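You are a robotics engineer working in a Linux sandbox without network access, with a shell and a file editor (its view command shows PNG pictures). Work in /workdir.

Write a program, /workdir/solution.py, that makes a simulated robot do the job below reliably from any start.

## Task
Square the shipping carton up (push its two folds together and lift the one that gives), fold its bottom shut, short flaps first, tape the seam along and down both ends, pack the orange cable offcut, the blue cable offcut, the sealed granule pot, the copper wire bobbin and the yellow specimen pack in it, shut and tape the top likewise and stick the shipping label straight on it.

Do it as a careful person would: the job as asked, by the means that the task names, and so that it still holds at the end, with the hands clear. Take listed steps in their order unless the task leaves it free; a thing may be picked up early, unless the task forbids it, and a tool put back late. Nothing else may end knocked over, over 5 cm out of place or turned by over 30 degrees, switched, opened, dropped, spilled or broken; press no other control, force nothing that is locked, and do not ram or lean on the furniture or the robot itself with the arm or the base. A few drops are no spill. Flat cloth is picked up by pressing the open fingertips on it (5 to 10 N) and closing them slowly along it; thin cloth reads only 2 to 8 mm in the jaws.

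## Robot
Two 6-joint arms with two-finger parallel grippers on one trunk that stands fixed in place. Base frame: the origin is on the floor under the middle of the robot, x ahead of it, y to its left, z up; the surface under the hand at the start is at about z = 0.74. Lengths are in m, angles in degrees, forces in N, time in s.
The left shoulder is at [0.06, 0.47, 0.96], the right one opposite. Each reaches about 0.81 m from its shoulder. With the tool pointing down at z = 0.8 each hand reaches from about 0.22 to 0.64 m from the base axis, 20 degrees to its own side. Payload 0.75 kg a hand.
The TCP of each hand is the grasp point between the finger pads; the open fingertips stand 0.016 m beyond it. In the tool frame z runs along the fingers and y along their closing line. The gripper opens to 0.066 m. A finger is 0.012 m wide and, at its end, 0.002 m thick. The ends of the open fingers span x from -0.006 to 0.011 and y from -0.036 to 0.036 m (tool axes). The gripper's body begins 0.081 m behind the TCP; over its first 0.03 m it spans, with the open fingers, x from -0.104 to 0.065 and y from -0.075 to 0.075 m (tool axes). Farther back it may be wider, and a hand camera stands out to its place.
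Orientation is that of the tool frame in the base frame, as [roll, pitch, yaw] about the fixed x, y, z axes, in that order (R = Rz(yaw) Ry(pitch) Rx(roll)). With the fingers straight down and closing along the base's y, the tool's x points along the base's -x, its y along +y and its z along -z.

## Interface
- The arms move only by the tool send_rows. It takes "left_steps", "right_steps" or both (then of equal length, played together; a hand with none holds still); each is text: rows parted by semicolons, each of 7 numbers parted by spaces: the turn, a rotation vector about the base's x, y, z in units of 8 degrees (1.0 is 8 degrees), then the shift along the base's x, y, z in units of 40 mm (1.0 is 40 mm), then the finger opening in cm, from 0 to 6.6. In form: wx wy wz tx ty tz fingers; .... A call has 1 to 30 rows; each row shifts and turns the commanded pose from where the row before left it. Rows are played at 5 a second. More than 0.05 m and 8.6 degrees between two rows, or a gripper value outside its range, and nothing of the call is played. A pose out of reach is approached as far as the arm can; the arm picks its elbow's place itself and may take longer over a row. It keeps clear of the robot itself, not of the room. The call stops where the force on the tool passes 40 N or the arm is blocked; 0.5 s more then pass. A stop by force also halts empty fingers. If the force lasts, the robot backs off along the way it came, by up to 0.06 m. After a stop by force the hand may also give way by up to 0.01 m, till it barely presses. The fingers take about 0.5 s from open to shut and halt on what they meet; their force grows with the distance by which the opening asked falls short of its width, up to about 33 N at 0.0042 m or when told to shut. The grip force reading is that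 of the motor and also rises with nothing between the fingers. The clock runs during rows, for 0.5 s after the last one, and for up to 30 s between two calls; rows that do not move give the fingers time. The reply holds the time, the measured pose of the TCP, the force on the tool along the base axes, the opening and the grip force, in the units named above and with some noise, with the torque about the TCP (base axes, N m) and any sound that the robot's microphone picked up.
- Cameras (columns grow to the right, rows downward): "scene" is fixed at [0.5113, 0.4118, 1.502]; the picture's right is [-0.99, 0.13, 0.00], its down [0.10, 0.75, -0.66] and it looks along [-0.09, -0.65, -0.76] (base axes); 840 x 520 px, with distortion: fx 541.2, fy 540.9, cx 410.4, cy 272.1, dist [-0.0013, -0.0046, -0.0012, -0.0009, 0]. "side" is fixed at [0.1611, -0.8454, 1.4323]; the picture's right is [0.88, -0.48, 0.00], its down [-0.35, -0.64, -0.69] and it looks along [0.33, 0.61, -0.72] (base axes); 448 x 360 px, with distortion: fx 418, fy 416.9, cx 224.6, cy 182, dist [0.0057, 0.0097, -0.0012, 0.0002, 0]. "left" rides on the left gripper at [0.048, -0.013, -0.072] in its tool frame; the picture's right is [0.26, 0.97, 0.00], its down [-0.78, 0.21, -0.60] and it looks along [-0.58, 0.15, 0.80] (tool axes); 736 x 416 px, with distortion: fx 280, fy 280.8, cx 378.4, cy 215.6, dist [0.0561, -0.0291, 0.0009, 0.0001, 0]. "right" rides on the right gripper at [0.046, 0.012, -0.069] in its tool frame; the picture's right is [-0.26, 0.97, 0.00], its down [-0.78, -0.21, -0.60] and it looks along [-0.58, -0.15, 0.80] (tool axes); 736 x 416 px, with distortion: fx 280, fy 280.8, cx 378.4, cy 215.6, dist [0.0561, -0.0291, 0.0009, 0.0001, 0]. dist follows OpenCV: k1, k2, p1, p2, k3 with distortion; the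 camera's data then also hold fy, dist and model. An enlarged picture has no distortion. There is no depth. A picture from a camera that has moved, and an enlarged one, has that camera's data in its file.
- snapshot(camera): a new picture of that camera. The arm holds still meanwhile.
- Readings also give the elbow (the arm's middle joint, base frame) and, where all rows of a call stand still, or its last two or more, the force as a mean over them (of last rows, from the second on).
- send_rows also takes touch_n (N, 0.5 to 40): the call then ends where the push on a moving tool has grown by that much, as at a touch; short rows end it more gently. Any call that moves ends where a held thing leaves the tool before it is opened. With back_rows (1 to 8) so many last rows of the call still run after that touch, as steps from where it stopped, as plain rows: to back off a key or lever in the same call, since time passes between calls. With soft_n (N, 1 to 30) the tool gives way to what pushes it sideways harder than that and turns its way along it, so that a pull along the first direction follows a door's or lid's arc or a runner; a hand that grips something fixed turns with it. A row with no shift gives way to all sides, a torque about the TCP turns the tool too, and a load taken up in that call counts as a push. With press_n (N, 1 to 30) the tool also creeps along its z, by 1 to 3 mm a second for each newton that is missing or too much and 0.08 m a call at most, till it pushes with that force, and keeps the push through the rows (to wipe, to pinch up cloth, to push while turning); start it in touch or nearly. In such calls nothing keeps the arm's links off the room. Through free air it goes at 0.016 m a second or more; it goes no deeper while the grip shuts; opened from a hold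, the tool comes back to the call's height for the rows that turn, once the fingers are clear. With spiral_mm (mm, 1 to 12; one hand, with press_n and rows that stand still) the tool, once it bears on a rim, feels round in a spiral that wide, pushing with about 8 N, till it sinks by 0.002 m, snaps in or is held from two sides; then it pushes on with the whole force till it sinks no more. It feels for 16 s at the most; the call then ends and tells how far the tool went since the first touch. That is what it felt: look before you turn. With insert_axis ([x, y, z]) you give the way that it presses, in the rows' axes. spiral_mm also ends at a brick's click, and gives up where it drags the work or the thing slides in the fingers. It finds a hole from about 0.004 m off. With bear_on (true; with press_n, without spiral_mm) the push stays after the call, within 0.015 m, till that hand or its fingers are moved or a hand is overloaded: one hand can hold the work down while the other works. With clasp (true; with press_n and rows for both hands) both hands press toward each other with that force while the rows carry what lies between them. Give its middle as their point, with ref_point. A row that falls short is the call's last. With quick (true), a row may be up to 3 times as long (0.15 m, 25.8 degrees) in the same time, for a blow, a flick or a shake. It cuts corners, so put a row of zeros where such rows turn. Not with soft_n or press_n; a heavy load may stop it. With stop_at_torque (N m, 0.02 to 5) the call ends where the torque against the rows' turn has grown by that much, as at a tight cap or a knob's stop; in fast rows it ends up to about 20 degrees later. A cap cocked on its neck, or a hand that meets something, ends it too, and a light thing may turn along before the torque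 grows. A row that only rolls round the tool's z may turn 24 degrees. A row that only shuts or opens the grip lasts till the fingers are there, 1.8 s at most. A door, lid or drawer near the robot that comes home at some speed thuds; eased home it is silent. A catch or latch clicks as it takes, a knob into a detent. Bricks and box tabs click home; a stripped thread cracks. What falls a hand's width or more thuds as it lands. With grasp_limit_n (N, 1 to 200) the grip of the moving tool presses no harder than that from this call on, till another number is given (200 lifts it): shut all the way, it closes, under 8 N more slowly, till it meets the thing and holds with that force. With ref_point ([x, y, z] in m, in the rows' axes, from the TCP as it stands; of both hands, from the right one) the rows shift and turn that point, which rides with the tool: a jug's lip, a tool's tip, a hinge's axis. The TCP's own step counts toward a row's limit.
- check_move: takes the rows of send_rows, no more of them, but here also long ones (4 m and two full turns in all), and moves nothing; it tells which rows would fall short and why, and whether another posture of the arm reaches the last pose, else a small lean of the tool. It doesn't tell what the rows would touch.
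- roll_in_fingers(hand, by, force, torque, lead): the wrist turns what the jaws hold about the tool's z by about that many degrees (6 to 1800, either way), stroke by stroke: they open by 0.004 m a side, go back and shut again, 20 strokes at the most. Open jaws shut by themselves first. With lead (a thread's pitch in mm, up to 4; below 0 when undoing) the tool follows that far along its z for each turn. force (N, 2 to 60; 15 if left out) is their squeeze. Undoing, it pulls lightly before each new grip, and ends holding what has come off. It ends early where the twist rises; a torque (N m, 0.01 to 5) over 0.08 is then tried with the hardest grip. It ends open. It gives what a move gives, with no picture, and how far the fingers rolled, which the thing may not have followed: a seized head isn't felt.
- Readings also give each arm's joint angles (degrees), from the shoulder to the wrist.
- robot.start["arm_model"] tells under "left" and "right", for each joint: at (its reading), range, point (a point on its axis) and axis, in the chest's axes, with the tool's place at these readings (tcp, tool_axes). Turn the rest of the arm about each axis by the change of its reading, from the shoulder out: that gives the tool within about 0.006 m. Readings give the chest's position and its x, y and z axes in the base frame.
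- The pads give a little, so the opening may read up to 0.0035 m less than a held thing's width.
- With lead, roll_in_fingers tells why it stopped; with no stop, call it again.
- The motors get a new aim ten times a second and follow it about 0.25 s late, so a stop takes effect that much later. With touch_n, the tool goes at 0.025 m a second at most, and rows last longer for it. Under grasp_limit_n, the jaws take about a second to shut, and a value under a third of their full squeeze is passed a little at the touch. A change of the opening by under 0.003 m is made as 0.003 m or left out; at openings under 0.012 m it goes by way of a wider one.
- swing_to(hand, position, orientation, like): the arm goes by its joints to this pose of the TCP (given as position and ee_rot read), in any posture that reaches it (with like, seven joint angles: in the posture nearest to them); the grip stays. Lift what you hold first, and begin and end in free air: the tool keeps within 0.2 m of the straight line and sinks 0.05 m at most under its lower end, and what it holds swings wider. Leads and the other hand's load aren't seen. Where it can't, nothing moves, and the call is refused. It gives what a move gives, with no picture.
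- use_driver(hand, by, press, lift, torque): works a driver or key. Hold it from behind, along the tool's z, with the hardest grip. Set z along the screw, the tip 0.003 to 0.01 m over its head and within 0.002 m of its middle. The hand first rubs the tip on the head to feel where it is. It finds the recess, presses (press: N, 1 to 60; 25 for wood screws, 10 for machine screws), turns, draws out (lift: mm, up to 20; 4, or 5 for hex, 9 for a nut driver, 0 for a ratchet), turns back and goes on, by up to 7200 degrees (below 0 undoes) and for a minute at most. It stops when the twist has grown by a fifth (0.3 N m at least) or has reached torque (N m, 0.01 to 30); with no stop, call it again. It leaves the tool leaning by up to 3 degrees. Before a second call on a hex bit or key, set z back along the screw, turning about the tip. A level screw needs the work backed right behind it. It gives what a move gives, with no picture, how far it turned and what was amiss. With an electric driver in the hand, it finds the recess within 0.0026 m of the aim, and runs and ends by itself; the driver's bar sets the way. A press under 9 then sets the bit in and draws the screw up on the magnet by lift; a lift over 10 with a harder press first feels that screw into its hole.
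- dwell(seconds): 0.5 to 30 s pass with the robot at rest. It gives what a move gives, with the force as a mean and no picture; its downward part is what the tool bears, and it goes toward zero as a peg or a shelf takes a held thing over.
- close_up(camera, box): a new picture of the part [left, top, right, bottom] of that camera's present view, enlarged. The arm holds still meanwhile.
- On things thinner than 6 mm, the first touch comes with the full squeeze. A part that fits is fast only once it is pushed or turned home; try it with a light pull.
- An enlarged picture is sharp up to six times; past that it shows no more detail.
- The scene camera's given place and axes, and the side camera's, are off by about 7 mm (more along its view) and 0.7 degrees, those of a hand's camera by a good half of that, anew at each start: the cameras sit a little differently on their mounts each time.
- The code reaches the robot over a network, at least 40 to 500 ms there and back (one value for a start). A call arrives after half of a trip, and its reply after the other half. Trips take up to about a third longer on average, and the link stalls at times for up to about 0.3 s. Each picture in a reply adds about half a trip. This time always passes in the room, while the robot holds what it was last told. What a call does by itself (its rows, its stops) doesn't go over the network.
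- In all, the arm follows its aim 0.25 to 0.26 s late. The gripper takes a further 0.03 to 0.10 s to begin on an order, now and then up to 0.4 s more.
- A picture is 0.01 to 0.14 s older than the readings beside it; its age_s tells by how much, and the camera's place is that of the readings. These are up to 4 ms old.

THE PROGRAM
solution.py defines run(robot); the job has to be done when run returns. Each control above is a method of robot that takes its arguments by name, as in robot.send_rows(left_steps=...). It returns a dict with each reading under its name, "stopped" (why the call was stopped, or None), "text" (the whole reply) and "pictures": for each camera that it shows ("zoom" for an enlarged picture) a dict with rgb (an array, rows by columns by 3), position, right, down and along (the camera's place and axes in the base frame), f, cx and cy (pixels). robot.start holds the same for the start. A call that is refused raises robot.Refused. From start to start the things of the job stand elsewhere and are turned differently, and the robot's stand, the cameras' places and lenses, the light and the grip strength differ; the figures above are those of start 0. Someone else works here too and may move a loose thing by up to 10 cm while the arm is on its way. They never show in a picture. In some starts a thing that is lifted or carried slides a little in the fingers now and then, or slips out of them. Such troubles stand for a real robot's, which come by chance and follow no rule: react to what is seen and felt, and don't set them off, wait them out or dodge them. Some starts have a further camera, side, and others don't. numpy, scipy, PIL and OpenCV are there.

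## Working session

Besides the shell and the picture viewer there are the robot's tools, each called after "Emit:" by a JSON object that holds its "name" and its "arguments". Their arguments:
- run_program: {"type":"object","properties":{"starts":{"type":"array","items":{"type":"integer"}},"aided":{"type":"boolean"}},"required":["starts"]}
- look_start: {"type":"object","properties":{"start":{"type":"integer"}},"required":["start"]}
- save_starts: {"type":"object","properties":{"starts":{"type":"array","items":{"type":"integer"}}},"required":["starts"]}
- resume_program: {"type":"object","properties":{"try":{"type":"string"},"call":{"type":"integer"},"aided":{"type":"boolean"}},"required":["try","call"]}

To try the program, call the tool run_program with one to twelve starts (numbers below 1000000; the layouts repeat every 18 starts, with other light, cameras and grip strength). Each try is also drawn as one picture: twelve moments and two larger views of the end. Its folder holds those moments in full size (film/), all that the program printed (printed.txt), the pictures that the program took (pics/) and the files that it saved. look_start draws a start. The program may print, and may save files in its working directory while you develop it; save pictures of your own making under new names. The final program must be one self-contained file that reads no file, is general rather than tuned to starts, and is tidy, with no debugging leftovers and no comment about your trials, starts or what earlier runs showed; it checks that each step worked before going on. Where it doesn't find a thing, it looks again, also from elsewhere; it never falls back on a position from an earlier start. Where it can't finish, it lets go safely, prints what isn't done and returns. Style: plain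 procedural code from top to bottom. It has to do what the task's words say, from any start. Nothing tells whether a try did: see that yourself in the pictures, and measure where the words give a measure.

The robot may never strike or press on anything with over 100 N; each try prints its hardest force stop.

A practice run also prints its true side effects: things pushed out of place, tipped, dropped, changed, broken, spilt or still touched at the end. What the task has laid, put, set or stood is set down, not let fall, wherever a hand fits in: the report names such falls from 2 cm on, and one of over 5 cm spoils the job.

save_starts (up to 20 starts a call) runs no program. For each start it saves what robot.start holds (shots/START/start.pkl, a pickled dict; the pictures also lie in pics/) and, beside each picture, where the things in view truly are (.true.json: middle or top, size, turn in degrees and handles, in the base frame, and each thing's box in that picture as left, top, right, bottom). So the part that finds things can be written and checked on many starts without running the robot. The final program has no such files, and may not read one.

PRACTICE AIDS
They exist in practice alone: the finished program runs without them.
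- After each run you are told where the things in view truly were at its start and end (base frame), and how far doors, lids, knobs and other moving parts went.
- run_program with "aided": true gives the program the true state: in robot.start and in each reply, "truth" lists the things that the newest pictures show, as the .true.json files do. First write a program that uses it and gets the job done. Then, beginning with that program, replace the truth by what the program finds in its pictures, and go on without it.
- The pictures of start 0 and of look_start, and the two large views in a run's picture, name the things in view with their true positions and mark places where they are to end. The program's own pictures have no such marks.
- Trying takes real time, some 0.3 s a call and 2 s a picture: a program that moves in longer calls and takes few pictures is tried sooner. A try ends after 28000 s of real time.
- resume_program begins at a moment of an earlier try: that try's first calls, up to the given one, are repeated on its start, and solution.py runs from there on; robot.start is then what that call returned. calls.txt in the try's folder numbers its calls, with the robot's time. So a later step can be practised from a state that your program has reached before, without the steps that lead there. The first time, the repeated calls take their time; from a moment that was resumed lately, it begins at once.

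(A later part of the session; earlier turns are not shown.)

```bash
cd /workdir && cat src/a_*.py src/b_*.py
```

```text
import re
from itertools import islice, product

import cv2
import numpy as np
from scipy.spatial import cKDTree
from scipy.spatial.transform import Rotation

A = np.array
X, Y, Z = np.eye(3)
DOWN = np.diag([-1.0, 1.0, -1.0])
TABLE = 0.74
HANDS = ("left", "right")
SHOULDER = {"left": A([0.06, 0.47, 0.96]), "right": A([0.06, -0.47, 0.96])}
UPPER_ARM, UPPER_ARM_OFFSET, FOREARM, WRIST = 0.3058, 11.22, 0.300, 0.1997
FOLDED, STRETCH = 0.16, 0.598
FRICTION_BAND = A([0.22, 0.82, 0.48, 0.26, 0.28, 0.26])
TIP = 0.016
OPEN = 0.066

S = {}  # the robot, its last reply, the commanded poses and openings, and what is known of the scene


class Failed(Exception):
    """A step could not be done."""


# ---------------------------------------------------------------- geometry

def unit(v):
    return A(v, float) / np.linalg.norm(v)


def rot(axis, deg):
    return Rotation.from_rotvec(unit(axis) * np.radians(deg)).as_matrix()


def turned(degs):
    return Rotation.from_rotvec(np.radians(degs)).as_matrix()


def heading(deg):
    return rot(Z, deg)[:, 0]


def azimuth(v):
    return np.degrees(np.arctan2(v[1], v[0]))


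def wrap(deg, period=360):
    return (deg + period / 2) % period - period / 2


def sin(deg):
    return np.sin(np.radians(deg))


def cos(deg):
    return np.cos(np.radians(deg))


def at_height(p, z):
    return A([p[0], p[1], z])


def turn_between(R1, R2):
    return np.degrees(Rotation.from_matrix(R2 @ R1.T).as_rotvec())


def tool(az, tilt=0, roll=0):
    """Fingers down, swung by tilt toward the azimuth az, then rolled about themselves."""
    return rot(Z, az) @ rot(Y, -tilt) @ DOWN @ rot(Z, roll)


def tip_at(p, R, gap=None):
    """The waypoint that puts the middle of the fingertips at p."""
    return A(p, float) - TIP * R[:, 2], R, gap


def joints_for(hand, p, R):
    """The six joint angles for a TCP pose, and the distance from shoulder to wrist."""
    d = A(p) - WRIST * R[:, 2] - SHOULDER[hand]
    span = np.linalg.norm(d)
    s = min(span, UPPER_ARM + FOREARM - 1e-6)
    rise = np.degrees(np.arctan2(d[2], np.hypot(d[0], d[1])))
    up = rise + np.degrees(np.arccos(np.clip((UPPER_ARM ** 2 + s * s - FOREARM ** 2) / (2 * UPPER_ARM * s), -1, 1)))
    pitch = -np.degrees(np.arctan2(s * sin(rise) - UPPER_ARM * sin(up), s * cos(rise) - UPPER_ARM * cos(up)))
    q1, q2 = azimuth(d), 90 - up - UPPER_ARM_OFFSET
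    wrist = (rot(Z, q1) @ rot(Y, pitch)).T @ R @ tool(0, 90).T
    return A([q1, q2, pitch - q2 + 90, *Rotation.from_matrix(wrist).as_euler("XYX", degrees=True)]), span


def pose_for(hand, q):
    """The TCP pose at six joint angles."""
    fore = rot(Z, q[0]) @ rot(Y, q[1] + q[2] - 90)
    R = fore @ Rotation.from_euler("XYX", q[3:], degrees=True).as_matrix() @ tool(0, 90)
    upper = rot(Z, q[0]) @ rot(Y, q[1] + UPPER_ARM_OFFSET) @ Z
    return SHOULDER[hand] + UPPER_ARM * upper + FOREARM * fore[:, 0] + WRIST * R[:, 2], R


def leeway(hand, p, R):
    """How far a pose lies within the arm's range; a degree of a joint counts as 2 mm."""
    q, span = joints_for(hand, p, R)
    q = wrap(q - S["error"][hand][:6])
    return min(STRETCH - span, span - FOLDED, min(70 - q[1], 174 - abs(q[3]), q[4] - 4, 126 - q[4], 174 - abs(q[5])) / 500)


def reaches(hand, p, R):
    return leeway(hand, p, R) > 0.015


# ---------------------------------------------------------------- motion

def bent(hand, p, R, joints, shift):
    """A TCP pose after each joint has turned on a little and the arm's foot has shifted."""
    q = joints_for(hand, p, R)[0]
    (p0, R0), (p1, R1) = pose_for(hand, q), pose_for(hand, q + joints)
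    return p + p1 - p0 + shift, R1 @ R0.T @ R


def reading(hand):
    reply = S["reply"]
    return A(reply[hand + "_position"]), Rotation.from_euler("xyz", reply[hand + "_ee_rot"], degrees=True).as_matrix()


def pose(hand):
    """The true TCP pose: the reading, put right by the arm's calibration."""
    return bent(hand, *reading(hand), S["error"][hand][:6], S["error"][hand][6:9])


def fingertips(hand):
    p, R = pose(hand)
    return p + TIP * R[:, 2]


def opening(hand):
    return S["reply"][hand + "_finger_gap"]


def lag(hand):
    """Where the tool is, from where it is aimed."""
    return pose(hand)[0] - S["aim"][hand][0]


def shifted(hand, d, R=None, gap=None):
    """The waypoint that lies d from the pose aimed at."""
    return S["aim"][hand][0] + A(d, float), R, gap


def lead(hand, before, p, R, slack):
    """The command that brings the tool to (p, R): friction keeps each joint behind its command, so it is led by that much."""
    q = joints_for(hand, p, R)[0]
    band = FRICTION_BAND * [1, np.linalg.norm((p - WRIST * R[:, 2] - SHOULDER[hand])[:2]) / 0.35, 1, 1, 1, 1]
    slack = np.clip(slack + 8 * wrap(q - joints_for(hand, *before)[0]), -band, band)
    return bent(hand, p, R, slack - S["error"][hand][:6], -S["error"][hand][6:9]), slack


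def restart(hand):
    """After a stop the robot takes the measured pose for its command."""
    S["aim"][hand], S["command"][hand], S["slack"][hand], S["bias"][hand] = pose(hand), reading(hand), np.zeros(6), (np.zeros(3), np.eye(3))


def rebase(hand):
    """In free air the tool is where it reads: go on from there. Half of a shift is put down to drift of the command."""
    S["aim"][hand] = pose(hand)
    (p, R), (q, Q) = lead(hand, pose(hand), *pose(hand), S["slack"][hand])[0], S["command"][hand]
    S["command"][hand], S["bias"][hand] = ((p + q) / 2, Q), ((q - p) / 2, R.T @ Q)


def straighten(hand):
    """Turn the command on by as much as the tool's orientation stays behind its aim."""
    shift, turn = S["bias"][hand]
    S["bias"][hand] = shift, turn @ pose(hand)[1].T @ S["aim"][hand][1]


def unstretched(hand, p, R):
    """A command that leaves the elbow bent, since a straight one may go over to the wrong side."""
    d = p - WRIST * R[:, 2] - SHOULDER[hand]
    return p - unit(d) * max(0, np.linalg.norm(d) - STRETCH - 0.003), R


def in_steps(ways, step, turn, hold):
    """Cut waypoints (position, orientation, opening; None keeps one) into steps of one row each."""
    steps = {h: [(*S["aim"][h], S["gap"][h])] for h in ways}
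    for i in range(max(map(len, ways.values()))):
        legs = {}
        for h, way in ways.items():
            now, point = steps[h][-1], [*way[min(i, len(way) - 1)], None, None]
            p, R, gap = [now[k] if point[k] is None else point[k] for k in range(3)]
            legs[h] = now, A(p) - now[0], turn_between(now[1], R), gap
        n = max(1, *(int(np.ceil(max(np.linalg.norm(d) / step, np.linalg.norm(w) / turn) - 1e-6)) for _, d, w, _ in legs.values()))
        for h, (now, d, w, gap) in legs.items():
            steps[h] += [(now[0] + d * k / n, turned(w * k / n) @ now[1], gap) for k in range(1, n + 1)]
    return {h: way[1:] + way[-1:] * hold for h, way in steps.items()}


def rows_for(hand, steps):
    """The rows for these steps, and the aim, command, slack and opening after each."""
    aim, command, slack = S["aim"][hand], S["command"][hand], S["slack"][hand]
    rows, states = [], []
    for p, R, gap in steps:
        led, slack = lead(hand, aim, p, R, slack)
        wanted = unstretched(hand, led[0] + S["bias"][hand][0], led[1] @ S["bias"][hand][1])
        d, w = wanted[0] - command[0], turn_between(command[1], wanted[1])
        d, w = d / max(1, np.linalg.norm(d) / 0.049), w / max(1, np.linalg.norm(w) / 8.5)
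        aim, command = (p, R), (command[0] + d, turned(w) @ command[1])
        rows.append(A([*(w / 8), *(d / 0.04), min(6.6, gap * 100)]))
        states.append((aim, command, slack, gap))
    return rows, states


def go(step=0.04, turn=8, hold=0, left=None, right=None, **options):
    """Play waypoints for one hand or both. Gives None, or why the move ended early."""
    steps = in_steps({h: way for h, way in zip(HANDS, (left, right)) if way}, step, turn, hold)
    for first in range(0, len(next(iter(steps.values()))), 30):
        plan = {h: rows_for(h, steps[h][first:first + 30]) for h in steps}
        text = {h + "_steps": ";".join(" ".join("%.5f" % v for v in row) for row in plan[h][0]) for h in plan}
        reply = S["reply"] = S["robot"].send_rows(**text, **options)
        S["heard"] += " ".join(re.findall(r"heard: (.*)", reply["text"]))
        short = re.search(r"(left|right) hand out of reach[^\n]*", reply["text"])
        why = reply["stopped"] or (short and short.group(0))
        row = why and re.search(r"row (\d+)", why)
        for h, (rows, states) in plan.items():
            last = min(int(row.group(1)), len(rows)) - 1 if row else -1
            S["aim"][h], S["command"][h], S["slack"][h], S["gap"][h] = states[last]
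            if why and "row's line" in why:
                way = rows[last][3:6] / max(1e-9, np.linalg.norm(rows[last][3:6]))
                for key, now in (("aim", pose(h)[0]), ("command", reading(h)[0]), ("bias", 0)):
                    p, R = S[key][h]
                    S[key][h] = p + way * ((now - p) @ way), R
            elif reply["stopped"] or (short and short.group(1) == h):
                restart(h)
        if why:
            return why
    return None


def move(hand, *way, **options):
    return go(**{hand: list(way)}, **options)


def grip(hand, gap, hold=3, **options):
    return move(hand, (None, None, gap), hold=hold, **options)


def wait(seconds):
    S["reply"] = S["robot"].dwell(seconds=seconds)


def touch(hand, d, force=8):
    """Move by d until the fingers meet something; true if they did. The joints' friction is taken up first, lest it pass for a touch."""
    end = shifted(hand, d)
    return bool(move(hand, shifted(hand, unit(d) * 0.006), step=0.003) or move(hand, end, step=0.004, touch_n=force))


def settle(within=0.003, **goals):
    """In free air, bring one hand or both exactly to a waypoint."""
    for _ in range(3):
        for h in goals:
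            rebase(h)
        off = {h: [goal] for h, goal in goals.items() if np.linalg.norm(goal[0] - pose(h)[0]) > within
               or (len(goal) > 1 and np.linalg.norm(turn_between(pose(h)[1], goal[1])) > 1.5)}
        if not off or go(step=0.01, turn=3, **off):
            return


def arc(hand, start, p, R, gap=None):
    """Waypoints through free air: the wrist joints turn evenly while the TCP goes in a straight line."""
    error, way = S["error"][hand][:6], []
    q0, q1 = [wrap(joints_for(hand, *end)[0] - error) + error for end in (start[:2], (p, R))]
    for k in np.linspace(0, 1, int(max(np.abs(q1 - q0).max() / 8, np.linalg.norm(p - start[0]) / 0.04)) + 2)[1:]:
        by_joints, facing = pose_for(hand, q0 + (q1 - q0) * k)
        straight = start[0] + (A(p) - start[0]) * k
        way.append((straight if leeway(hand, straight, facing) > 0 else by_joints, facing, gap))
    return way


def begin(robot):
    S.update({key: {} for key in ("aim", "command", "slack", "bias", "gap", "error", "grey", "fingers", "eye", "at", "clouds", "load")})
    S.update(robot=robot, reply=robot.start, heard="", packed=[])
    for hand in HANDS:
        S["error"][hand], S["gap"][hand] = np.zeros(15), opening(hand)
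        restart(hand)


# ---------------------------------------------------------------- pictures

# hue from, hue to, strength from, strength to, least brightness; all against the grey of the table
COLOURS = {"card": (42, 95, 0.14, 0.55, 0.25), "yellow": (76, 100, 0.42, 9, 0.2), "tape": (48, 75, 0.5, 9, 0.2),
           "orange": (20, 48, 0.36, 9, 0.3), "copper": (25, 55, 0.4, 9, 0.1), "red": (-12, 17, 0.25, 9, 0.2),
           "blue": (200, 260, 0.25, 9, 0.15)}
DARK = 0.36
MARGIN = 8
PLATFORM_FRONT, PLATFORM_TOP = 0.17, 0.833


def view_of(camera, picture):
    """A picture without its distortion, with the camera's data and, for a hand's camera, that hand's reading."""
    K = A([[picture["f"], 0, picture["cx"]], [0, picture.get("fy", picture["f"]), picture["cy"]], [0, 0, 1]])
    size = picture["rgb"].shape[1::-1]
    maps = cv2.initUndistortRectifyMap(K, A(picture.get("dist", np.zeros(5)), float), None, K, size, cv2.CV_32FC1)
    rgb = cv2.remap(np.ascontiguousarray(picture["rgb"], np.float32), *maps, cv2.INTER_LINEAR, borderMode=cv2.BORDER_REPLICATE)
    view = dict(camera=camera, K=K, size=A(size), given=(A(picture["position"]), A([picture[k] for k in ("right", "down", "along")]).T),
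                read=reading(camera) if camera in HANDS else None)
    rgb = cv2.GaussianBlur(rgb, (0, 0), 0.7)
    if camera not in S["grey"]:
        S["grey"][camera] = table_grey(view, rgb)
    view["rgb"] = rgb / S["grey"][camera]
    red, green, blue = np.log(view["rgb"] + 0.04).transpose(2, 0, 1)
    burnt = (rgb[..., :2].min(2) > 246) & (green > blue)  # where red and green are overexposed, only a trace of a warm colour is left
    red, blue = np.where(burnt, (green + 0.03, blue - np.clip(0.3 - green + blue, 0, 1.2 * (green - blue))), (red, blue))
    view.update(hue=np.degrees(np.arctan2(green - blue, red - green)), strength=np.hypot(red - green, green - blue),
                bright=view["rgb"].max(2), white=np.minimum(green, blue) / 0.3, dull=-np.minimum(green, blue) / 0.3)
    view["open"] = camera in HANDS and opening(camera) > OPEN - 0.004
    return view


def table_grey(view, rgb):
    spots = np.mgrid[0.25:0.62:0.004, -0.7:0.3:0.004, TABLE:TABLE + 1].reshape(3, -1).T
    colours = sample(rgb, project(view, spots)[None])[0]
    steps = np.abs(np.diff(np.log(colours + 5), axis=1))
    return np.median(colours[(steps.max(1) < 0.17) & (colours[:, 1] > 65)], 0).astype(np.float32)


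def look(camera):
    return view_of(camera, S["robot"].snapshot(camera=camera)["pictures"][camera])


def placed(view, error=None):
    """The true place and axes of the camera that took a picture."""
    if not view["read"]:
        return view["given"]
    error = S["error"][view["camera"]] if error is None else error
    if view.get("known", (None,))[0] != error.tobytes():
        (p, R), (place, axes) = view["read"], view["given"]
        q, Q = bent(view["camera"], p, R, error[:6], error[6:9])
        view["known"] = error.tobytes(), (q + Q @ R.T @ (place - p + axes @ error[9:12]), Q @ R.T @ axes @ turned(error[12:]))
    return view["known"][1]


def project(view, points, error=None):
    place, axes = placed(view, error)
    d = (A(points) - place) @ axes
    return d[..., :2] / np.maximum(d[..., 2:], 0.01) * np.diag(view["K"])[:2] + view["K"][:2, 2]


def on_level(view, pixels, z):
    """Where the rays through these pixels meet the height z."""
    place, axes = placed(view)
    flat = (A(pixels, float) - view["K"][:2, 2]) / np.diag(view["K"])[:2]
    rays = flat @ axes[:, :2].T + axes[:, 2]
    return place + rays * (z - place[2]) / np.minimum(rays[..., 2:], -0.02)


def sample(image, pixels):
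    return cv2.remap(image, np.float32(np.clip(pixels, -9, 9999)), None, cv2.INTER_LINEAR, borderValue=0)


def in_frame(view, pixels):
    return ((pixels > MARGIN) & (pixels < view["size"] - MARGIN)).all(-1)


def in_sight(view, pixels):
    """Which of these pixels lie in the picture and are not hidden by the hand's own fingers or the robot's platform."""
    fingers = S["fingers"][view["camera"]] if view["open"] and view["camera"] in S["fingers"] else np.float32(view["bright"] < DARK)
    return in_frame(view, pixels) & (sample(fingers, pixels) < 0.5) & (on_level(view, pixels, PLATFORM_TOP)[..., 0] > PLATFORM_FRONT + 0.008)


def ramp(value, at, width):
    return np.clip((value - at) / width + 0.5, 0, 1)


def likeness(view, colour):
    """How much each pixel looks like a colour, from 0 to 1."""
    if colour not in view:
        first, last, weak, strong, dim = COLOURS[colour]
        off = np.abs(wrap(view["hue"] - (first + last) / 2))
        view[colour] = np.float32(ramp(-off, (first - last) / 2, 8) * ramp(view["strength"], weak, 0.6 * weak)
                                  * ramp(-view["strength"], -strong, 0.15) * ramp(view["bright"], dim, 0.1))
    return view[colour]


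# ---------------------------------------------------------------- fitting shapes to outlines

def outline(view, corners, sizes, clear):
    """Points on the outline of a union of convex parts, each as two corners, a share between them and an outward normal."""
    ends = np.cumsum([0, *sizes])
    hulls = [a + cv2.convexHull(np.float32(corners[a:b]), returnPoints=False)[:, 0] for a, b in zip(ends, ends[1:])]
    cover = np.zeros(view["size"][::-1], np.float32)
    for hull in hulls:
        cv2.fillConvexPoly(cover, np.int32(np.round(corners[hull] * 16)), 1, shift=4)
    i, j = np.concatenate(hulls), np.concatenate([np.roll(hull, -1) for hull in hulls])
    length = np.linalg.norm(corners[j] - corners[i], axis=1)
    count = np.clip(np.round(length / 6), 1, 400).astype(int) * (length > 1)
    i, j, t = np.repeat(i, count), np.repeat(j, count), np.concatenate([(np.arange(n) + 0.5) / max(n, 1) for n in count])[:, None]
    points, normals = corners[i] * (1 - t) + corners[j] * t, (corners[j] - corners[i]) @ [[0, -1], [1, 0]] / np.repeat(length, count)[:, None]
    beyond = sample(cover, points[None] + normals[None] * np.linspace(2, clear, 4)[:, None, None]) if len(i) else np.zeros((1, 0))
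    keep = in_frame(view, points) & (beyond.max(0) < 0.5)
    return i[keep], j[keep], t[keep], points[keep], normals[keep]


def match(view, corners, sizes, colour, width):
    """Seek the edge of a colour across the outline, up to width pixels off. Dark pixels may be fingers and tell nothing."""
    i, j, t, points, normals = outline(view, corners, sizes, max(2.5, width / 2))
    steps = np.arange(-width - 2, width + 2.01, 0.5)
    pixels = points[:, None] + normals[:, None] * steps[:, None]
    if not len(i):
        return i, j, t, points, normals, 0
    like, lit = sample(likeness(view, colour), pixels), in_sight(view, pixels)
    if colour in COLOURS:
        lit &= (sample(view["bright"], pixels) > DARK) | (like > 0.5)
    drop = (like[:, :-8] - like[:, 8:]) * lit[:, 8:] * lit[:, :-8]
    offsets = steps[4:-4]
    best = np.argmax(np.minimum(drop, 1 + drop / 10) * (1 - 0.35 * (offsets / width) ** 2), 1)
    peak = drop[np.arange(len(i)), best]
    weights = np.maximum(drop - 0.4 * peak[:, None], 0) * (np.abs(np.arange(len(offsets)) - best[:, None]) <= 6)
    found = peak > 0.5
    edges = points + normals * (weights @ offsets / (weights.sum(1) + 1e-9))[:, None]
    seen = found | (lit[:, len(steps) // 2 - 5] & lit[:, len(steps) // 2 + 5])
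    return i[found], j[found], t[found], edges[found], normals[found], seen.sum()


def fit(views, shape, guess, spread, widths=(20, 12, 6, 3), errors=None, more=None):
    """Fit the parameters of a shape, a list of (colour, convex parts), to its outlines in the views.

    Gives the parameters, how far each may still be off, and for each view how many outline points agree and how many were seen."""
    guess, spread = A(guess, float), A(spread, float)
    x = guess.copy()

    def drawn(x):
        bodies = [(colour, np.concatenate(parts), [len(part) for part in parts]) for colour, parts in shape(x)]
        return [(view, project(view, points, errors and errors(x)[view["camera"]]), sizes, colour)
                for view in views for colour, points, sizes in bodies]

    def misses(x):
        return [((c[i] * (1 - t) + c[j] * t - edges) * normals).sum(1) for (_, c, _, _), (i, j, t, edges, normals, _) in zip(drawn(x), matches)]

    def misfit(x):
        return np.concatenate([*misses(x), more(x) if more else []])

    for width in widths:
        matches = [match(*body, width) for body in drawn(x)]
        r = misfit(x)
        J = np.stack([(misfit(x + step) - r) / 0.01 for step in np.diag(spread) * 0.01], 1)
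        move_by, held = np.zeros(len(x)), len(r) - (len(more(x)) if more else 0)
        for scale in np.geomspace(width / 2, max(1, width / 6), 6):
            weights = np.r_[0.1 / (1 + ((r + J @ move_by)[:held] / scale) ** 2) ** 2 / max(1, width / 4), np.ones(len(r) - held)]
            H = J.T @ (J * weights[:, None]) + np.eye(len(x))
            move_by = -np.linalg.solve(H, J.T @ (weights * r) + (x - guess) / spread)
        x = x + move_by * spread
    agree = A([((np.abs(miss) < 2).sum(), m[5]) for miss, m in zip(misses(x), matches)]).reshape(len(views), -1, 2).sum(1)
    return x, np.sqrt(np.diag(np.linalg.inv(H))) * spread, agree


def frame(x, y, az, z=TABLE):
    """A function that takes points from a thing's own axes to the base frame."""
    R = rot(Z, az)
    return lambda points: A(points, float) @ R.T + [x, y, z]


def block(x, y, z):
    return A([(a, b, c) for a in x for b in y for c in z], float)


def drum(radius, z, centre=(0, 0), corners=16):
    return A([(centre[0] + radius * cos(a), centre[1] + radius * sin(a), h) for a in np.arange(corners) * 360 / corners for h in z])
```

```bash
cd /workdir && cat src/c_*.py src/d_*.py src/e_*.py
```

```text
# ---------------------------------------------------------------- calibration

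ERROR_SPREAD = A([0.5, 0.5, 0.5, 2, 2, 2, 0.004, 0.004, 0.004, 0.002, 0.002, 0.006, 0.35, 0.35, 0.35])
FINGER_CORNERS = A([[0.0075, -0.033, 0.017], [0.0075, 0.033, 0.017]])


def flat_shape(x):
    place = frame(*x[:3])
    panels = ((-0.2025, -0.0375, 0.1325, 0.0075, 0.0135), (-0.0325, 0.2025, 0.1365, 0.0135, 0.0135), (0.0375, 0.2025, 0.132, 0.003, 0.008),
              (-0.2025, 0.0325, 0.1345, 0.002, 0.002), (-0.2055, 0.2055, 0.049, 0.005, 0.012))
    return [("card", [place([(a, -t, za), (a, t, za), (b, t, zb), (b, -t, zb)]) for a, b, t, za, zb in panels])]


def finger_corners(views):
    """Where the corners of the open fingertips lie in a hand's pictures; they are what stays dark in all of them."""
    bright, (p, R) = np.max([view["bright"] for view in views], 0), views[0]["read"]
    found = []
    for corner in FINGER_CORNERS:
        at, beyond = project(views[0], p + A([corner, corner + A([1, -20 * corner[1], 1]) / 1000]) @ R.T, np.zeros(15))
        left, top = np.int32(at) - 50
        patch = bright[top:top + 100, left:left + 100]
        _, labels, stats, _ = cv2.connectedComponentsWithStats(np.uint8(patch < np.percentile(patch, [5, 70]).mean()))
        pixels = np.argwhere(labels == 1 + np.argmax(stats[1:, 4]))[:, ::-1] + [left, top]
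        found.append(pixels[np.argmax(pixels @ (beyond - at))])
    return A(found)


def finger_mask(views):
    """The pixels that a hand's open fingers hide."""
    dark = np.uint8(np.sort([view["bright"] for view in views], 0)[-2] < 0.5)
    return np.float32(cv2.dilate(cv2.morphologyEx(dark, cv2.MORPH_OPEN, np.ones((3, 3))), np.ones((9, 9))))


def calibrate(views, flat):
    """Find the errors of both arms and cameras, and the flat carton's pose, from pictures of it."""
    first = {h: next(view for view in views if view["camera"] == h) for h in HANDS}
    corners = {h: finger_corners([view for view in views if view["camera"] == h]) for h in HANDS}

    def errors(x):
        return {"left": x[3:18], "right": x[18:]}

    def corner_misses(x):
        on_hand = {h: np.r_[np.zeros(9), errors(x)[h][9:]] for h in HANDS}
        return np.ravel([project(first[h], first[h]["read"][0] + FINGER_CORNERS @ first[h]["read"][1].T, on_hand[h]) - corners[h] for h in HANDS]) / 2

    x, sd, agree = fit(views, flat_shape, np.r_[flat, np.zeros(30)], np.r_[0.05, 0.05, 10, ERROR_SPREAD, ERROR_SPREAD],
                      (45, 35, 25, 18, 12, 8, 5, 3), errors, corner_misses)
    return x[:3], errors(x), agree


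# ---------------------------------------------------------------- finding things

ORANGE, BLUE, POT, BOBBIN, PACK = "orange cable offcut", "blue cable offcut", "sealed granule pot", "copper wire bobbin", "yellow specimen pack"
# colour, length, width, height
ITEMS = {ORANGE: ("orange", 0.15, 0.028, 0.028), BLUE: ("blue", 0.15, 0.024, 0.024), POT: ("red", 0.044, 0.044, 0.04),
         BOBBIN: ("copper", 0.048, 0.048, 0.036), PACK: ("yellow", 0.084, 0.042, 0.028)}
TAGS = {BOBBIN: (0.0305, 0.0127), PACK: (0.07, 0.027)}  # the white tags on their tops
LABEL = (0.114, 0.076, TABLE + 0.075)
FEEDER = block((-0.026, 0.084), (-0.059, 0.059), (0, 0.075))
# the tape gun's own axes: from the middle of its handle, x toward the nose, y toward the roll, z along the roll's axis
GUN = "tape gun"
GUN_HEIGHT = TABLE + 0.029
HANDLE = block((-0.058, 0.07), (-0.0105, 0.0105), (-0.013, 0.013))
HUB = drum(0.0365, (0.027,), (0.13, 0.0265))
ROLL = drum(0.0535, (-0.025, 0.025), (0.13, 0.0265))
NOSE = block((0.17, 0.25), (-0.05, 0.02), (-0.029, 0.029))
ROLLER, ROLLER_RADIUS = A([0.234, -0.0335, 0]), 0.012
BAND = np.concatenate([drum(ROLLER_RADIUS, (-0.025, 0.025), ROLLER[:2]), block((0.183,), (0.03,), (-0.025, 0.025))])  # the tape from the roll to the roller


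def plan_grid(x, y, z, cell):
    return np.mgrid[x[0]:x[1]:cell, y[0]:y[1]:cell, z:z + 1][..., 0].transpose(1, 2, 0)


def spread_out(views, grid, image):
    """The median over the views of an image of each, laid on the points of a grid; NaN where none sees it."""
    layers = []
    for view in views:
        pixels, (place, axes) = project(view, grid), placed(view)
        seen = in_sight(view, pixels) & ((grid - place) @ axes[:, 2] > 0.04) & (place[2] - grid[..., 2] > 0.4 * np.linalg.norm(grid - place, axis=2))
        layers.append(np.ma.masked_array(sample(np.float32(image(view)), pixels), ~seen))
    return np.float32(np.ma.median(np.ma.stack(layers), 0).filled(np.nan))


def votes_for(views, colour, grid):
    """For each point of a grid: 1 where the views show the colour, -1 where they show another, 0 where none can tell."""
    return np.nan_to_num(2 * spread_out(views, grid, lambda view: likeness(view, colour)) - 1)


def best_place(votes, grid, pattern, azimuths):
    """Where a pattern of weighted rectangles (x from, x to, y from, y to, weight; later ones cover earlier ones) gathers most votes."""
    cell, best = grid[1, 0, 0] - grid[0, 0, 0], (-9,)
    half = int(np.abs(A(pattern)[:, :4]).max() * 1.42 / cell) + 1
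    offsets = np.mgrid[-half:half + 1, -half:half + 1].transpose(1, 2, 0) * cell
    for az in azimuths:
        x, y = (offsets @ rot(Z, az)[:2, :2]).transpose(2, 0, 1)
        owner = np.max([(k + 1) * ((x >= a) & (x <= b) & (y >= c) & (y <= d)) for k, (a, b, c, d, _) in enumerate(pattern)], 0)
        kernel = (np.r_[0, A(pattern)[:, 4]] / np.maximum(1, np.bincount(owner.ravel(), minlength=len(pattern) + 1)))[owner]
        scores = cv2.filter2D(votes, -1, np.float32(kernel), borderType=cv2.BORDER_CONSTANT)
        at = np.unravel_index(np.argmax(scores), scores.shape)
        best = max(best, (scores[at], *grid[at][:2], az))
    return A(best[1:]), best[0]


def patch(length, width, rim):
    return [(-length / 2 - rim, length / 2 + rim, -width / 2 - rim, width / 2 + rim, -0.3), (-length / 2, length / 2, -width / 2, width / 2, 0.7)]


def refine(views, shape, rough, least=12, share=0.5):
    """Fit a shape's place on the table from a rough one; None unless most of its outline agrees."""
    x, _, agree = fit(views, shape, rough, (0.015, 0.015, 10), (14, 8, 5, 3))
    return x if agree[:, 0].sum() >= max(least, share * agree[:, 1].sum()) else None


def find_flat(views):
    grid = plan_grid((0.1, 0.68), (-0.7, 0.2), TABLE + 0.008, 0.006)
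    rough, score = best_place(votes_for(views, "card", grid), grid, patch(0.41, 0.27, 0.03), range(-135, -44, 3))
    return rough if score > 0.3 else None


def item_corners(name):
    _, length, width, height = ITEMS[name]
    if "cable" in name:
        return drum(width / 2, (-length / 2, length / 2))[:, ::-1] + Z * height / 2
    return drum(width / 2, (0, height)) if length == width else block((-length / 2, length / 2), (-width / 2, width / 2), (0, height))


def item_shape(name):
    colour, _, _, height = ITEMS[name]
    parts = [(colour, drum(0.022, (0.03, 0.04)) if name == POT else item_corners(name))] * (name != BOBBIN)
    if name in TAGS:
        parts.append(("white", block(*A(TAGS[name])[:, None] * [-0.5, 0.5], (height,))))
    return lambda x: [(colour, [frame(*x)(corners)]) for colour, corners in parts]


def find_item(views, name, x_range, y_range):
    """An item's x, y and azimuth, or None."""
    colour, length, width, height = ITEMS[name]
    grid = plan_grid(x_range, y_range, TABLE + height * (0.5 if "cable" in name else 1), 0.003)
    if name in TAGS:
        votes, (length, width) = tag_votes(views, name, grid), TAGS[name]
    else:
        votes = cv2.morphologyEx(votes_for(views, colour, grid), cv2.MORPH_CLOSE, np.ones((9, 9) if name == POT else (1, 1)))
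    if "label" in S["at"]:
        votes[(np.abs((grid - at_height(S["at"]["label"], 0)) @ rot(Z, S["at"]["label"][2]) - X * 0.015)[..., :2] < (0.075, 0.062)).all(2)] = -1
    for _ in range(10):
        rough, score = best_place(votes, grid, patch(length, width, 0.012), range(-90, 90, 180 if name == POT else 6))
        place = refine(views, item_shape(name), rough, least=8, share=0.7 if name == BOBBIN else 0.55) if score > 0.15 else None
        if place is not None:
            return place
        votes[np.linalg.norm(grid[..., :2] - rough[:2], axis=2) < 0.025] = -1
    return None


def tag_votes(views, name, grid):
    """Votes for white, where the item's own colour lies near and no other item's right beside it."""
    votes = np.nan_to_num(np.clip(spread_out(views, grid, lambda view: 2 * above_table(view) - 1), -1, 1), nan=-0.5)
    own = np.max([votes_for([view], ITEMS[name][0], grid) for view in views], 0)
    other = np.max([votes_for(views, colour, grid) for colour in {"red", "yellow", "card"} - {ITEMS[name][0], name == PACK and "card"}], 0)
    return np.where((cv2.dilate(own, np.ones((25, 25))) > 0.3) & (cv2.dilate(other, np.ones((7, 7))) < 0.3), votes, np.float32(-1))


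def above_table(view):
    """How much whiter than the table each pixel is."""
    return view["white"] - np.median(view["white"][(view["bright"] > 0.55) & (view["strength"] < 0.08)])


def label_shape(x):
    length, width, height = LABEL
    return [("white", [frame(*x, height)(block((-length / 2, length / 2), (-width / 2, width / 2), (0,)))]),
            ("dull", [frame(*x)(FEEDER)])]


def find_label(views):
    """The middle of the label on its feeder, and the azimuth from its free end to its far end."""
    grid = plan_grid((0.3, 0.75), (-0.25, 0.35), LABEL[2], 0.003)
    votes = np.nan_to_num(np.clip(spread_out(views, grid, lambda view: view["white"] + 0.5), -1, 1))
    rough, score = best_place(votes, grid, [(-0.024, 0.082, -0.057, 0.057, -0.5), (-0.055, 0.057, -0.038, 0.038, 0.5)], range(-45, 46, 3))
    return refine(views, label_shape, rough) if score > 0.3 else None


def gun_shape(x):
    place = frame(*x, GUN_HEIGHT)
    return [("red", [place(HANDLE)]), ("red", [place(HUB)])]


def find_gun(views):
    grid = plan_grid((0.15, 0.8), (-0.9, -0.3), TABLE + 0.048, 0.004)
    pattern = [(-0.07, 0.08, -0.03, 0.03, -0.2), (-0.058, 0.07, -0.011, 0.011, 0.4), (0.1, 0.16, -0.004, 0.056, 0.4)]
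    rough, score = best_place(votes_for(views, "red", grid), grid, pattern, range(-60, 61, 3))
    return refine(views, gun_shape, rough) if score > 0.3 else None


def filled(corners, cell=0.012):
    """Points all over an upright convex thing, from its corners."""
    hull = np.float32(corners[cv2.convexHull(np.float32(corners[:, :2]), returnPoints=False)[:, 0], :2])
    low, high = corners.min(0), corners.max(0)
    rim = np.concatenate([np.linspace(a, b, int(np.linalg.norm(b - a) / cell) + 1, endpoint=False) for a, b in zip(hull, np.roll(hull, -1, 0))])
    inner = [p for p in plan_grid((low[0], high[0]), (low[1], high[1]), 0, cell).reshape(-1, 3)[:, :2] if cv2.pointPolygonTest(hull, tuple(p), False) > 0]
    sides = [np.c_[rim, np.full(len(rim), z)] for z in np.linspace(high[2], low[2], int((high[2] - low[2]) / cell) + 1, endpoint=False)]
    return np.concatenate([*sides, np.c_[np.reshape(inner, (-1, 2)), np.full(len(inner), high[2])]])


def find_table(views):
    """The x of the table's near edge and the y of its left edge."""
    grid = plan_grid((0.15, 0.72), (-0.8, 0.62), TABLE, 0.004)
    level = spread_out(views, grid, above_table)
    warm = spread_out(views, grid, lambda view: np.log((view["rgb"][..., 0] + 0.04) / (view["rgb"][..., 1] + 0.04)))
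    bare = (np.abs(level) < 0.7) & (np.abs(warm - np.nanmedian(warm[40:90])) < 0.03)
    rows, columns = bare[:, 25:260].mean(1), bare[40:].mean(0)
    near = grid[max(k for k in range(45) if k < 5 or rows[k - 3:k].max() < 0.15), 0, 0]
    return near, grid[0, min(k for k in range(250, len(columns)) if k > len(columns) - 4 or columns[k:k + 3].max() < 0.15), 1]


def leaflet_sheet(half_width, cell):
    """Points on the leaning leaflet, from the middle of its foot."""
    return plan_grid((0.008, 0.305), (-half_width, half_width), 0, cell) @ rot(Y, 60)


def find_leaflet(views):
    """The leaflet's foot (x, y, azimuth), from the plane on which the views agree about its print; None if it does not stand near."""
    prints = [np.float32(np.clip(cv2.GaussianBlur(view["white"], (0, 0), 3) - cv2.GaussianBlur(view["white"], (0, 0), 9), -0.4, 0.4)) for view in views]
    sheet, best = leaflet_sheet(0.36, 0.006), (1, None)
    for x, az in product(np.arange(0.45, 0.68, 0.007), range(-16, 17, 4)):
        grid = frame(x, -0.3, az)(sheet)
        layers = A([sample(image, pixels) * in_sight(view, pixels) for view, image in zip(views, prints) for pixels in [project(view, grid)]])
        agreed = np.convolve((layers.sum(0) ** 2 - (layers ** 2).sum(0)).sum(0), np.ones(60), "same") / (layers ** 2).sum()
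        best = max(best, (agreed.max(), np.r_[grid[0, agreed.argmax(), :2] - 0.004 * X[:2], az]), key=lambda tried: tried[0])
    return best[1]


# ---------------------------------------------------------------- room to move

# the boxes that hold the gripper's rail, its cameras and the wrist, in the tool frame
BODY = A([[(-0.028, -0.075, -0.125), (0.028, 0.075, -0.07)], [(-0.104, -0.035, -0.14), (0.065, 0.035, -0.078)],
          [(-0.05, -0.05, -0.26), (0.05, 0.05, -0.12)]])
BODY_CORNERS = np.concatenate([block(*box.T) for box in BODY])
PLATFORM = block((0.14, PLATFORM_FRONT), (-0.6, 0.6), (TABLE, PLATFORM_TOP))
REST = {"left": (A([0.27, 0.3, 1.08]), tool(0), OPEN), "right": (A([0.27, -0.55, 1.08]), tool(0), OPEN)}


def obstacles(*without):
    """Points on all known things but the named ones."""
    return np.concatenate([cloud for name, cloud in S["clouds"].items() if name not in without])


def apart(points, cloud):
    return cKDTree(cloud).query(points)[0].min()


def room(p, R, gap, cloud):
    """How far the hand at this pose is from a cloud of points, and its body from the table."""
    q = (cloud[np.abs(cloud - p + 0.1 * R[:, 2]).max(1) < 0.22] - p) @ R
    back = np.clip((TIP - q[:, 2]) / 0.075, 0, 1)
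    fingers = np.max([np.abs(q[:, 0] - 0.002) - 0.009 - 0.006 * back, np.abs(q[:, 1]) - gap / 2 - 0.003 - 0.033 * back, np.abs(q[:, 2] + 0.03) - 0.046], 0)
    body = np.maximum(BODY[:, :1] - q, q - BODY[:, 1:]).max(2)
    return min(fingers.min(initial=0.1), body.min(initial=0.1), p[2] + (BODY_CORNERS @ R[2]).min() - TABLE)


def margin(poses, cloud):
    """The least leeway and room of some (hand, waypoint) pairs."""
    return min(min(leeway(h, p, R), room(p, R, gap, cloud) + 0.005) for h, (p, R, gap) in poses)


def raised(hand, p, R, z):
    """The point above p at height z, drawn toward the shoulder until the arm reaches it."""
    p = at_height(p, max(z, p[2]))
    for _ in range(12):
        p = p + at_height(SHOULDER[hand] - p, 0) * 0.03 * (joints_for(hand, p, R)[1] > STRETCH - 0.012)
    return p, R


def route(hand, p, R, gap=None):
    """Waypoints to a pose that keep the hand and its load clear of all known things, with no more of a detour than need be."""
    ends, cloud, load = [S["aim"][hand], (A(p), R)], obstacles(), S["load"].get(hand)
    tree = load is not None and cKDTree(cloud)

    def clear(q, Q):
        return min(room(q, Q, S["gap"][hand] if gap is None else gap, cloud), tree.query(q + load @ Q.T)[0].min() if tree else 1)

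    def lack(q, Q, _):
        """How much room and leeway a waypoint lacks. Near its ends a way may pass as closely as they lie."""
        wanted = min(0.025, *(close + 0.15 * np.linalg.norm(np.r_[q - e, turn_between(Q, E) / 500]) for (e, E), close in zip(ends, at_ends)))
        return max(0, wanted - clear(q, Q)), max(0, least_leeway - leeway(hand, q, Q))

    at_ends, least_leeway = [clear(*end) - 0.003 for end in ends], min(0.006, *(leeway(hand, *end) - 0.003 for end in ends))
    low, high = sorted(e[2] for e, _ in ends)
    levels, best = [low + rise for rise in (0.06, 0.12, 0.2) if low + rise < high] + [high + rise for rise in (0, 0.04, 0.08, 0.13, 0.19, 0.26)], (9, None)
    for level, back in [(None, 0), *product(levels, (0, 0.07))]:
        backed = [(e - back * E[:, 2] * reaches(hand, e - back * E[:, 2], E), E) for e, E in ends]
        stops = ends if level is None else [ends[0], backed[0], *(raised(hand, *end, level) for end in backed), backed[1], ends[1]]
        way = [point for a, b in zip(stops, stops[1:]) if a[1] is not b[1] or b is ends[1] or np.any(a[0] != b[0]) for point in arc(hand, a, *b, gap)]
        worst = np.max([lack(*point) for point in way], 0).sum()
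        if worst == 0:
            return way
        best = min(best, (worst + len(way) / 5000, way), key=lambda tried: tried[0])
    return best[1]


def travel(left=None, right=None):
    """Take one hand or both through free air to a waypoint, if need be by way of their rest. Gives None, or why they did not get there."""
    goals = {h: point for h, point in zip(HANDS, (left, right)) if point}
    for by_rest in (False, False, True):
        if by_rest:
            go(**{h: route(h, *REST[h][:2]) for h in goals})
        why = go(**{h: route(h, *point) for h, point in goals.items()})
        if not why or "out of reach" not in why:
            break
    if not why:
        for h in goals:
            rebase(h)
    return why


def vantage(hand, points, az=None, slope=55):
    """A free waypoint from which the hand's camera has these points in sight, looking about toward az and down by slope."""
    points = points[::len(points) // 60 + 1]
    target, eye, cloud, ways = (points.min(0) + points.max(0)) / 2, S["eye"][hand], obstacles(), []
    az = azimuth(target - SHOULDER[hand]) if az is None else az
    for turn, steeper, aside in product(range(-45, 46, 15), (-20, -10, 0, 10, 20), (2, 10, 18)):
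        R, sight = tool(az + turn, 54 - slope - steeper + aside), heading(az + turn) * cos(slope + steeper) - Z * sin(slope + steeper)
        for distance in (0.22, 0.28, 0.34, 0.4, 0.46, 0.52, 0.58):
            view = dict(eye, given=(target - distance * sight, R @ eye["given"][1]))
            pixels = project(view, points)[None]
            worth = 2 * in_frame(view, pixels).mean() + in_sight(view, pixels).mean() - abs(turn) / 300 - abs(steeper) / 200 - 0.6 * distance
            ways.append((worth, view["given"][0] - R @ eye["given"][0], R))
    for _, p, R in sorted(ways, key=lambda way: -way[0]):
        if p[0] > 0.2 and p[2] > 0.86 and reaches(hand, p, R) and room(p, R, OPEN, cloud) > 0.03:
            return p, R, OPEN
    return REST[hand]


def around(place, size):
    """Points on the table around a place."""
    return plan_grid(place[0] + A([-size, size]), place[1] + A([-size, size]), TABLE + 0.02, size / 3).reshape(-1, 3)


def look_from(hand, p, R, gap=OPEN):
    travel(**{hand: (A(p), R, gap)})
    return look(hand)


# ---------------------------------------------------------------- the survey

LOOKOUTS = {
    "right": [((0.25, -0.33, 1.12), (0, 0, 0)), ((0.4, -0.25, 1), (-60, 40, 180)), ((0.3, -0.15, 1), (75, 40, 90)),
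              ((0.4, -0.2, 1), (150, 30, -90)), ((0.3, -0.45, 1), (60, 50, 180)), ((0.36, -0.6, 1.1), (0, 0, 0))],
    "left": [((0.4, 0.24, 1.08), (0, 0, 0)), ((0.4, 0.05, 1), (-120, 20, -90)), ((0.4, 0.2, 1), (-135, 50, 0)),
             ((0.35, 0.1, 1), (-30, 50, 180)), ((0.25, 0.05, 1.1), (15, 20, 180)), ((0.25, 0.15, 1.1), (0, 0, 0))]}
FLAT = block((-0.2055, 0.2055), (-0.1365, 0.1365), (0, 0.013))


def note(name, place):
    """Keep a thing's place, and the points that it fills."""
    if name == GUN:
        parts = [part + Z * (GUN_HEIGHT - TABLE) for part in (HANDLE, ROLL, NOSE)]
    else:
        parts = [item_corners(name)] if name in ITEMS else [FLAT] if name == "flat" else [FEEDER, block((-0.057, -0.026), (-0.04, 0.04), (0.07, 0.075))]
    S["at"][name] = A(place)
    S["clouds"][name] = np.concatenate([filled(frame(*place)(part)) for part in parts])


def seek(name, views, near=None):
    """Find a thing in these views, within 0.14 m of a place if one is given, and note where it is."""
    if name in ITEMS:
        ranges = [(v - 0.2, v + 0.2) for v in near[:2]] if near is not None else ((S["edge"] - 0.05, 0.74), (-0.45, S["side"] + 0.05))
        place = find_item(views, name, *ranges)
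    else:
        place = {GUN: find_gun, "label": find_label}[name](views)
    if place is not None:
        note(name, place)
    return place is not None


def search(name):
    """Look for a thing from one place after another until it is found."""
    spots = [("right", (0.4, -0.6)), ("right", (0.5, -0.45)), ("right", (0.45, -0.75))] if name == GUN else [
        ("left", (0.42, 0.12)), ("left", (0.42, 0.35)), ("left", (0.58, 0.05)), ("left", (0.58, 0.28)), ("right", (0.42, -0.1)), ("right", (0.42, -0.4))]
    for slope, (hand, spot) in product((65, 50), spots):
        travel(**{h: REST[h] for h in HANDS if h != hand})
        if seek(name, [look_from(hand, *vantage(hand, around(spot, 0.15), slope=slope))]):
            return
    raise Failed("the %s was not found" % name)


def survey():
    """Calibrate both arms on the flat carton, and find all things."""
    S["clouds"]["platform"] = filled(PLATFORM, 0.02)
    for lift in (0, 0.02, 0.04):
        views = []
        travel(**REST)
        for hand, lookouts in LOOKOUTS.items():
            views += [look_from(hand, p + Z * lift, tool(*angles)) for p, angles in lookouts]
            travel(**{hand: REST[hand]})
        rough = find_flat(views)
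        if rough is not None:
            flat, errors, agree = calibrate(views, rough)
            if all(sum(good > max(30, 0.75 * seen) for good, seen in half) >= 3 for half in np.split(agree, 2)):
                break
    else:
        raise Failed("the flat carton was not found")
    S["error"] = errors
    by_hand = {h: [view for view in views if view["camera"] == h] for h in HANDS}
    for h in HANDS:
        rebase(h)
        view = by_hand[h][0]
        (p, R), (place, axes) = view["read"], view["given"]
        S["eye"][h] = dict(camera=h, K=view["K"], size=view["size"], open=True, read=None, given=((place - p) @ R, R.T @ axes))
        S["fingers"][h] = finger_mask(by_hand[h])
    note("flat", flat)
    (S["edge"], S["side"]), leaflet = find_table(views), find_leaflet(views)
    if leaflet is not None:
        S["at"]["leaflet"], S["clouds"]["leaflet"] = leaflet, frame(*leaflet)(leaflet_sheet(0.235, 0.012)).reshape(-1, 3)
    for name in [name for name in (GUN, "label", *ITEMS) if not seek(name, by_hand["right"][::5] if name == GUN else by_hand["left"])]:
        search(name)
```

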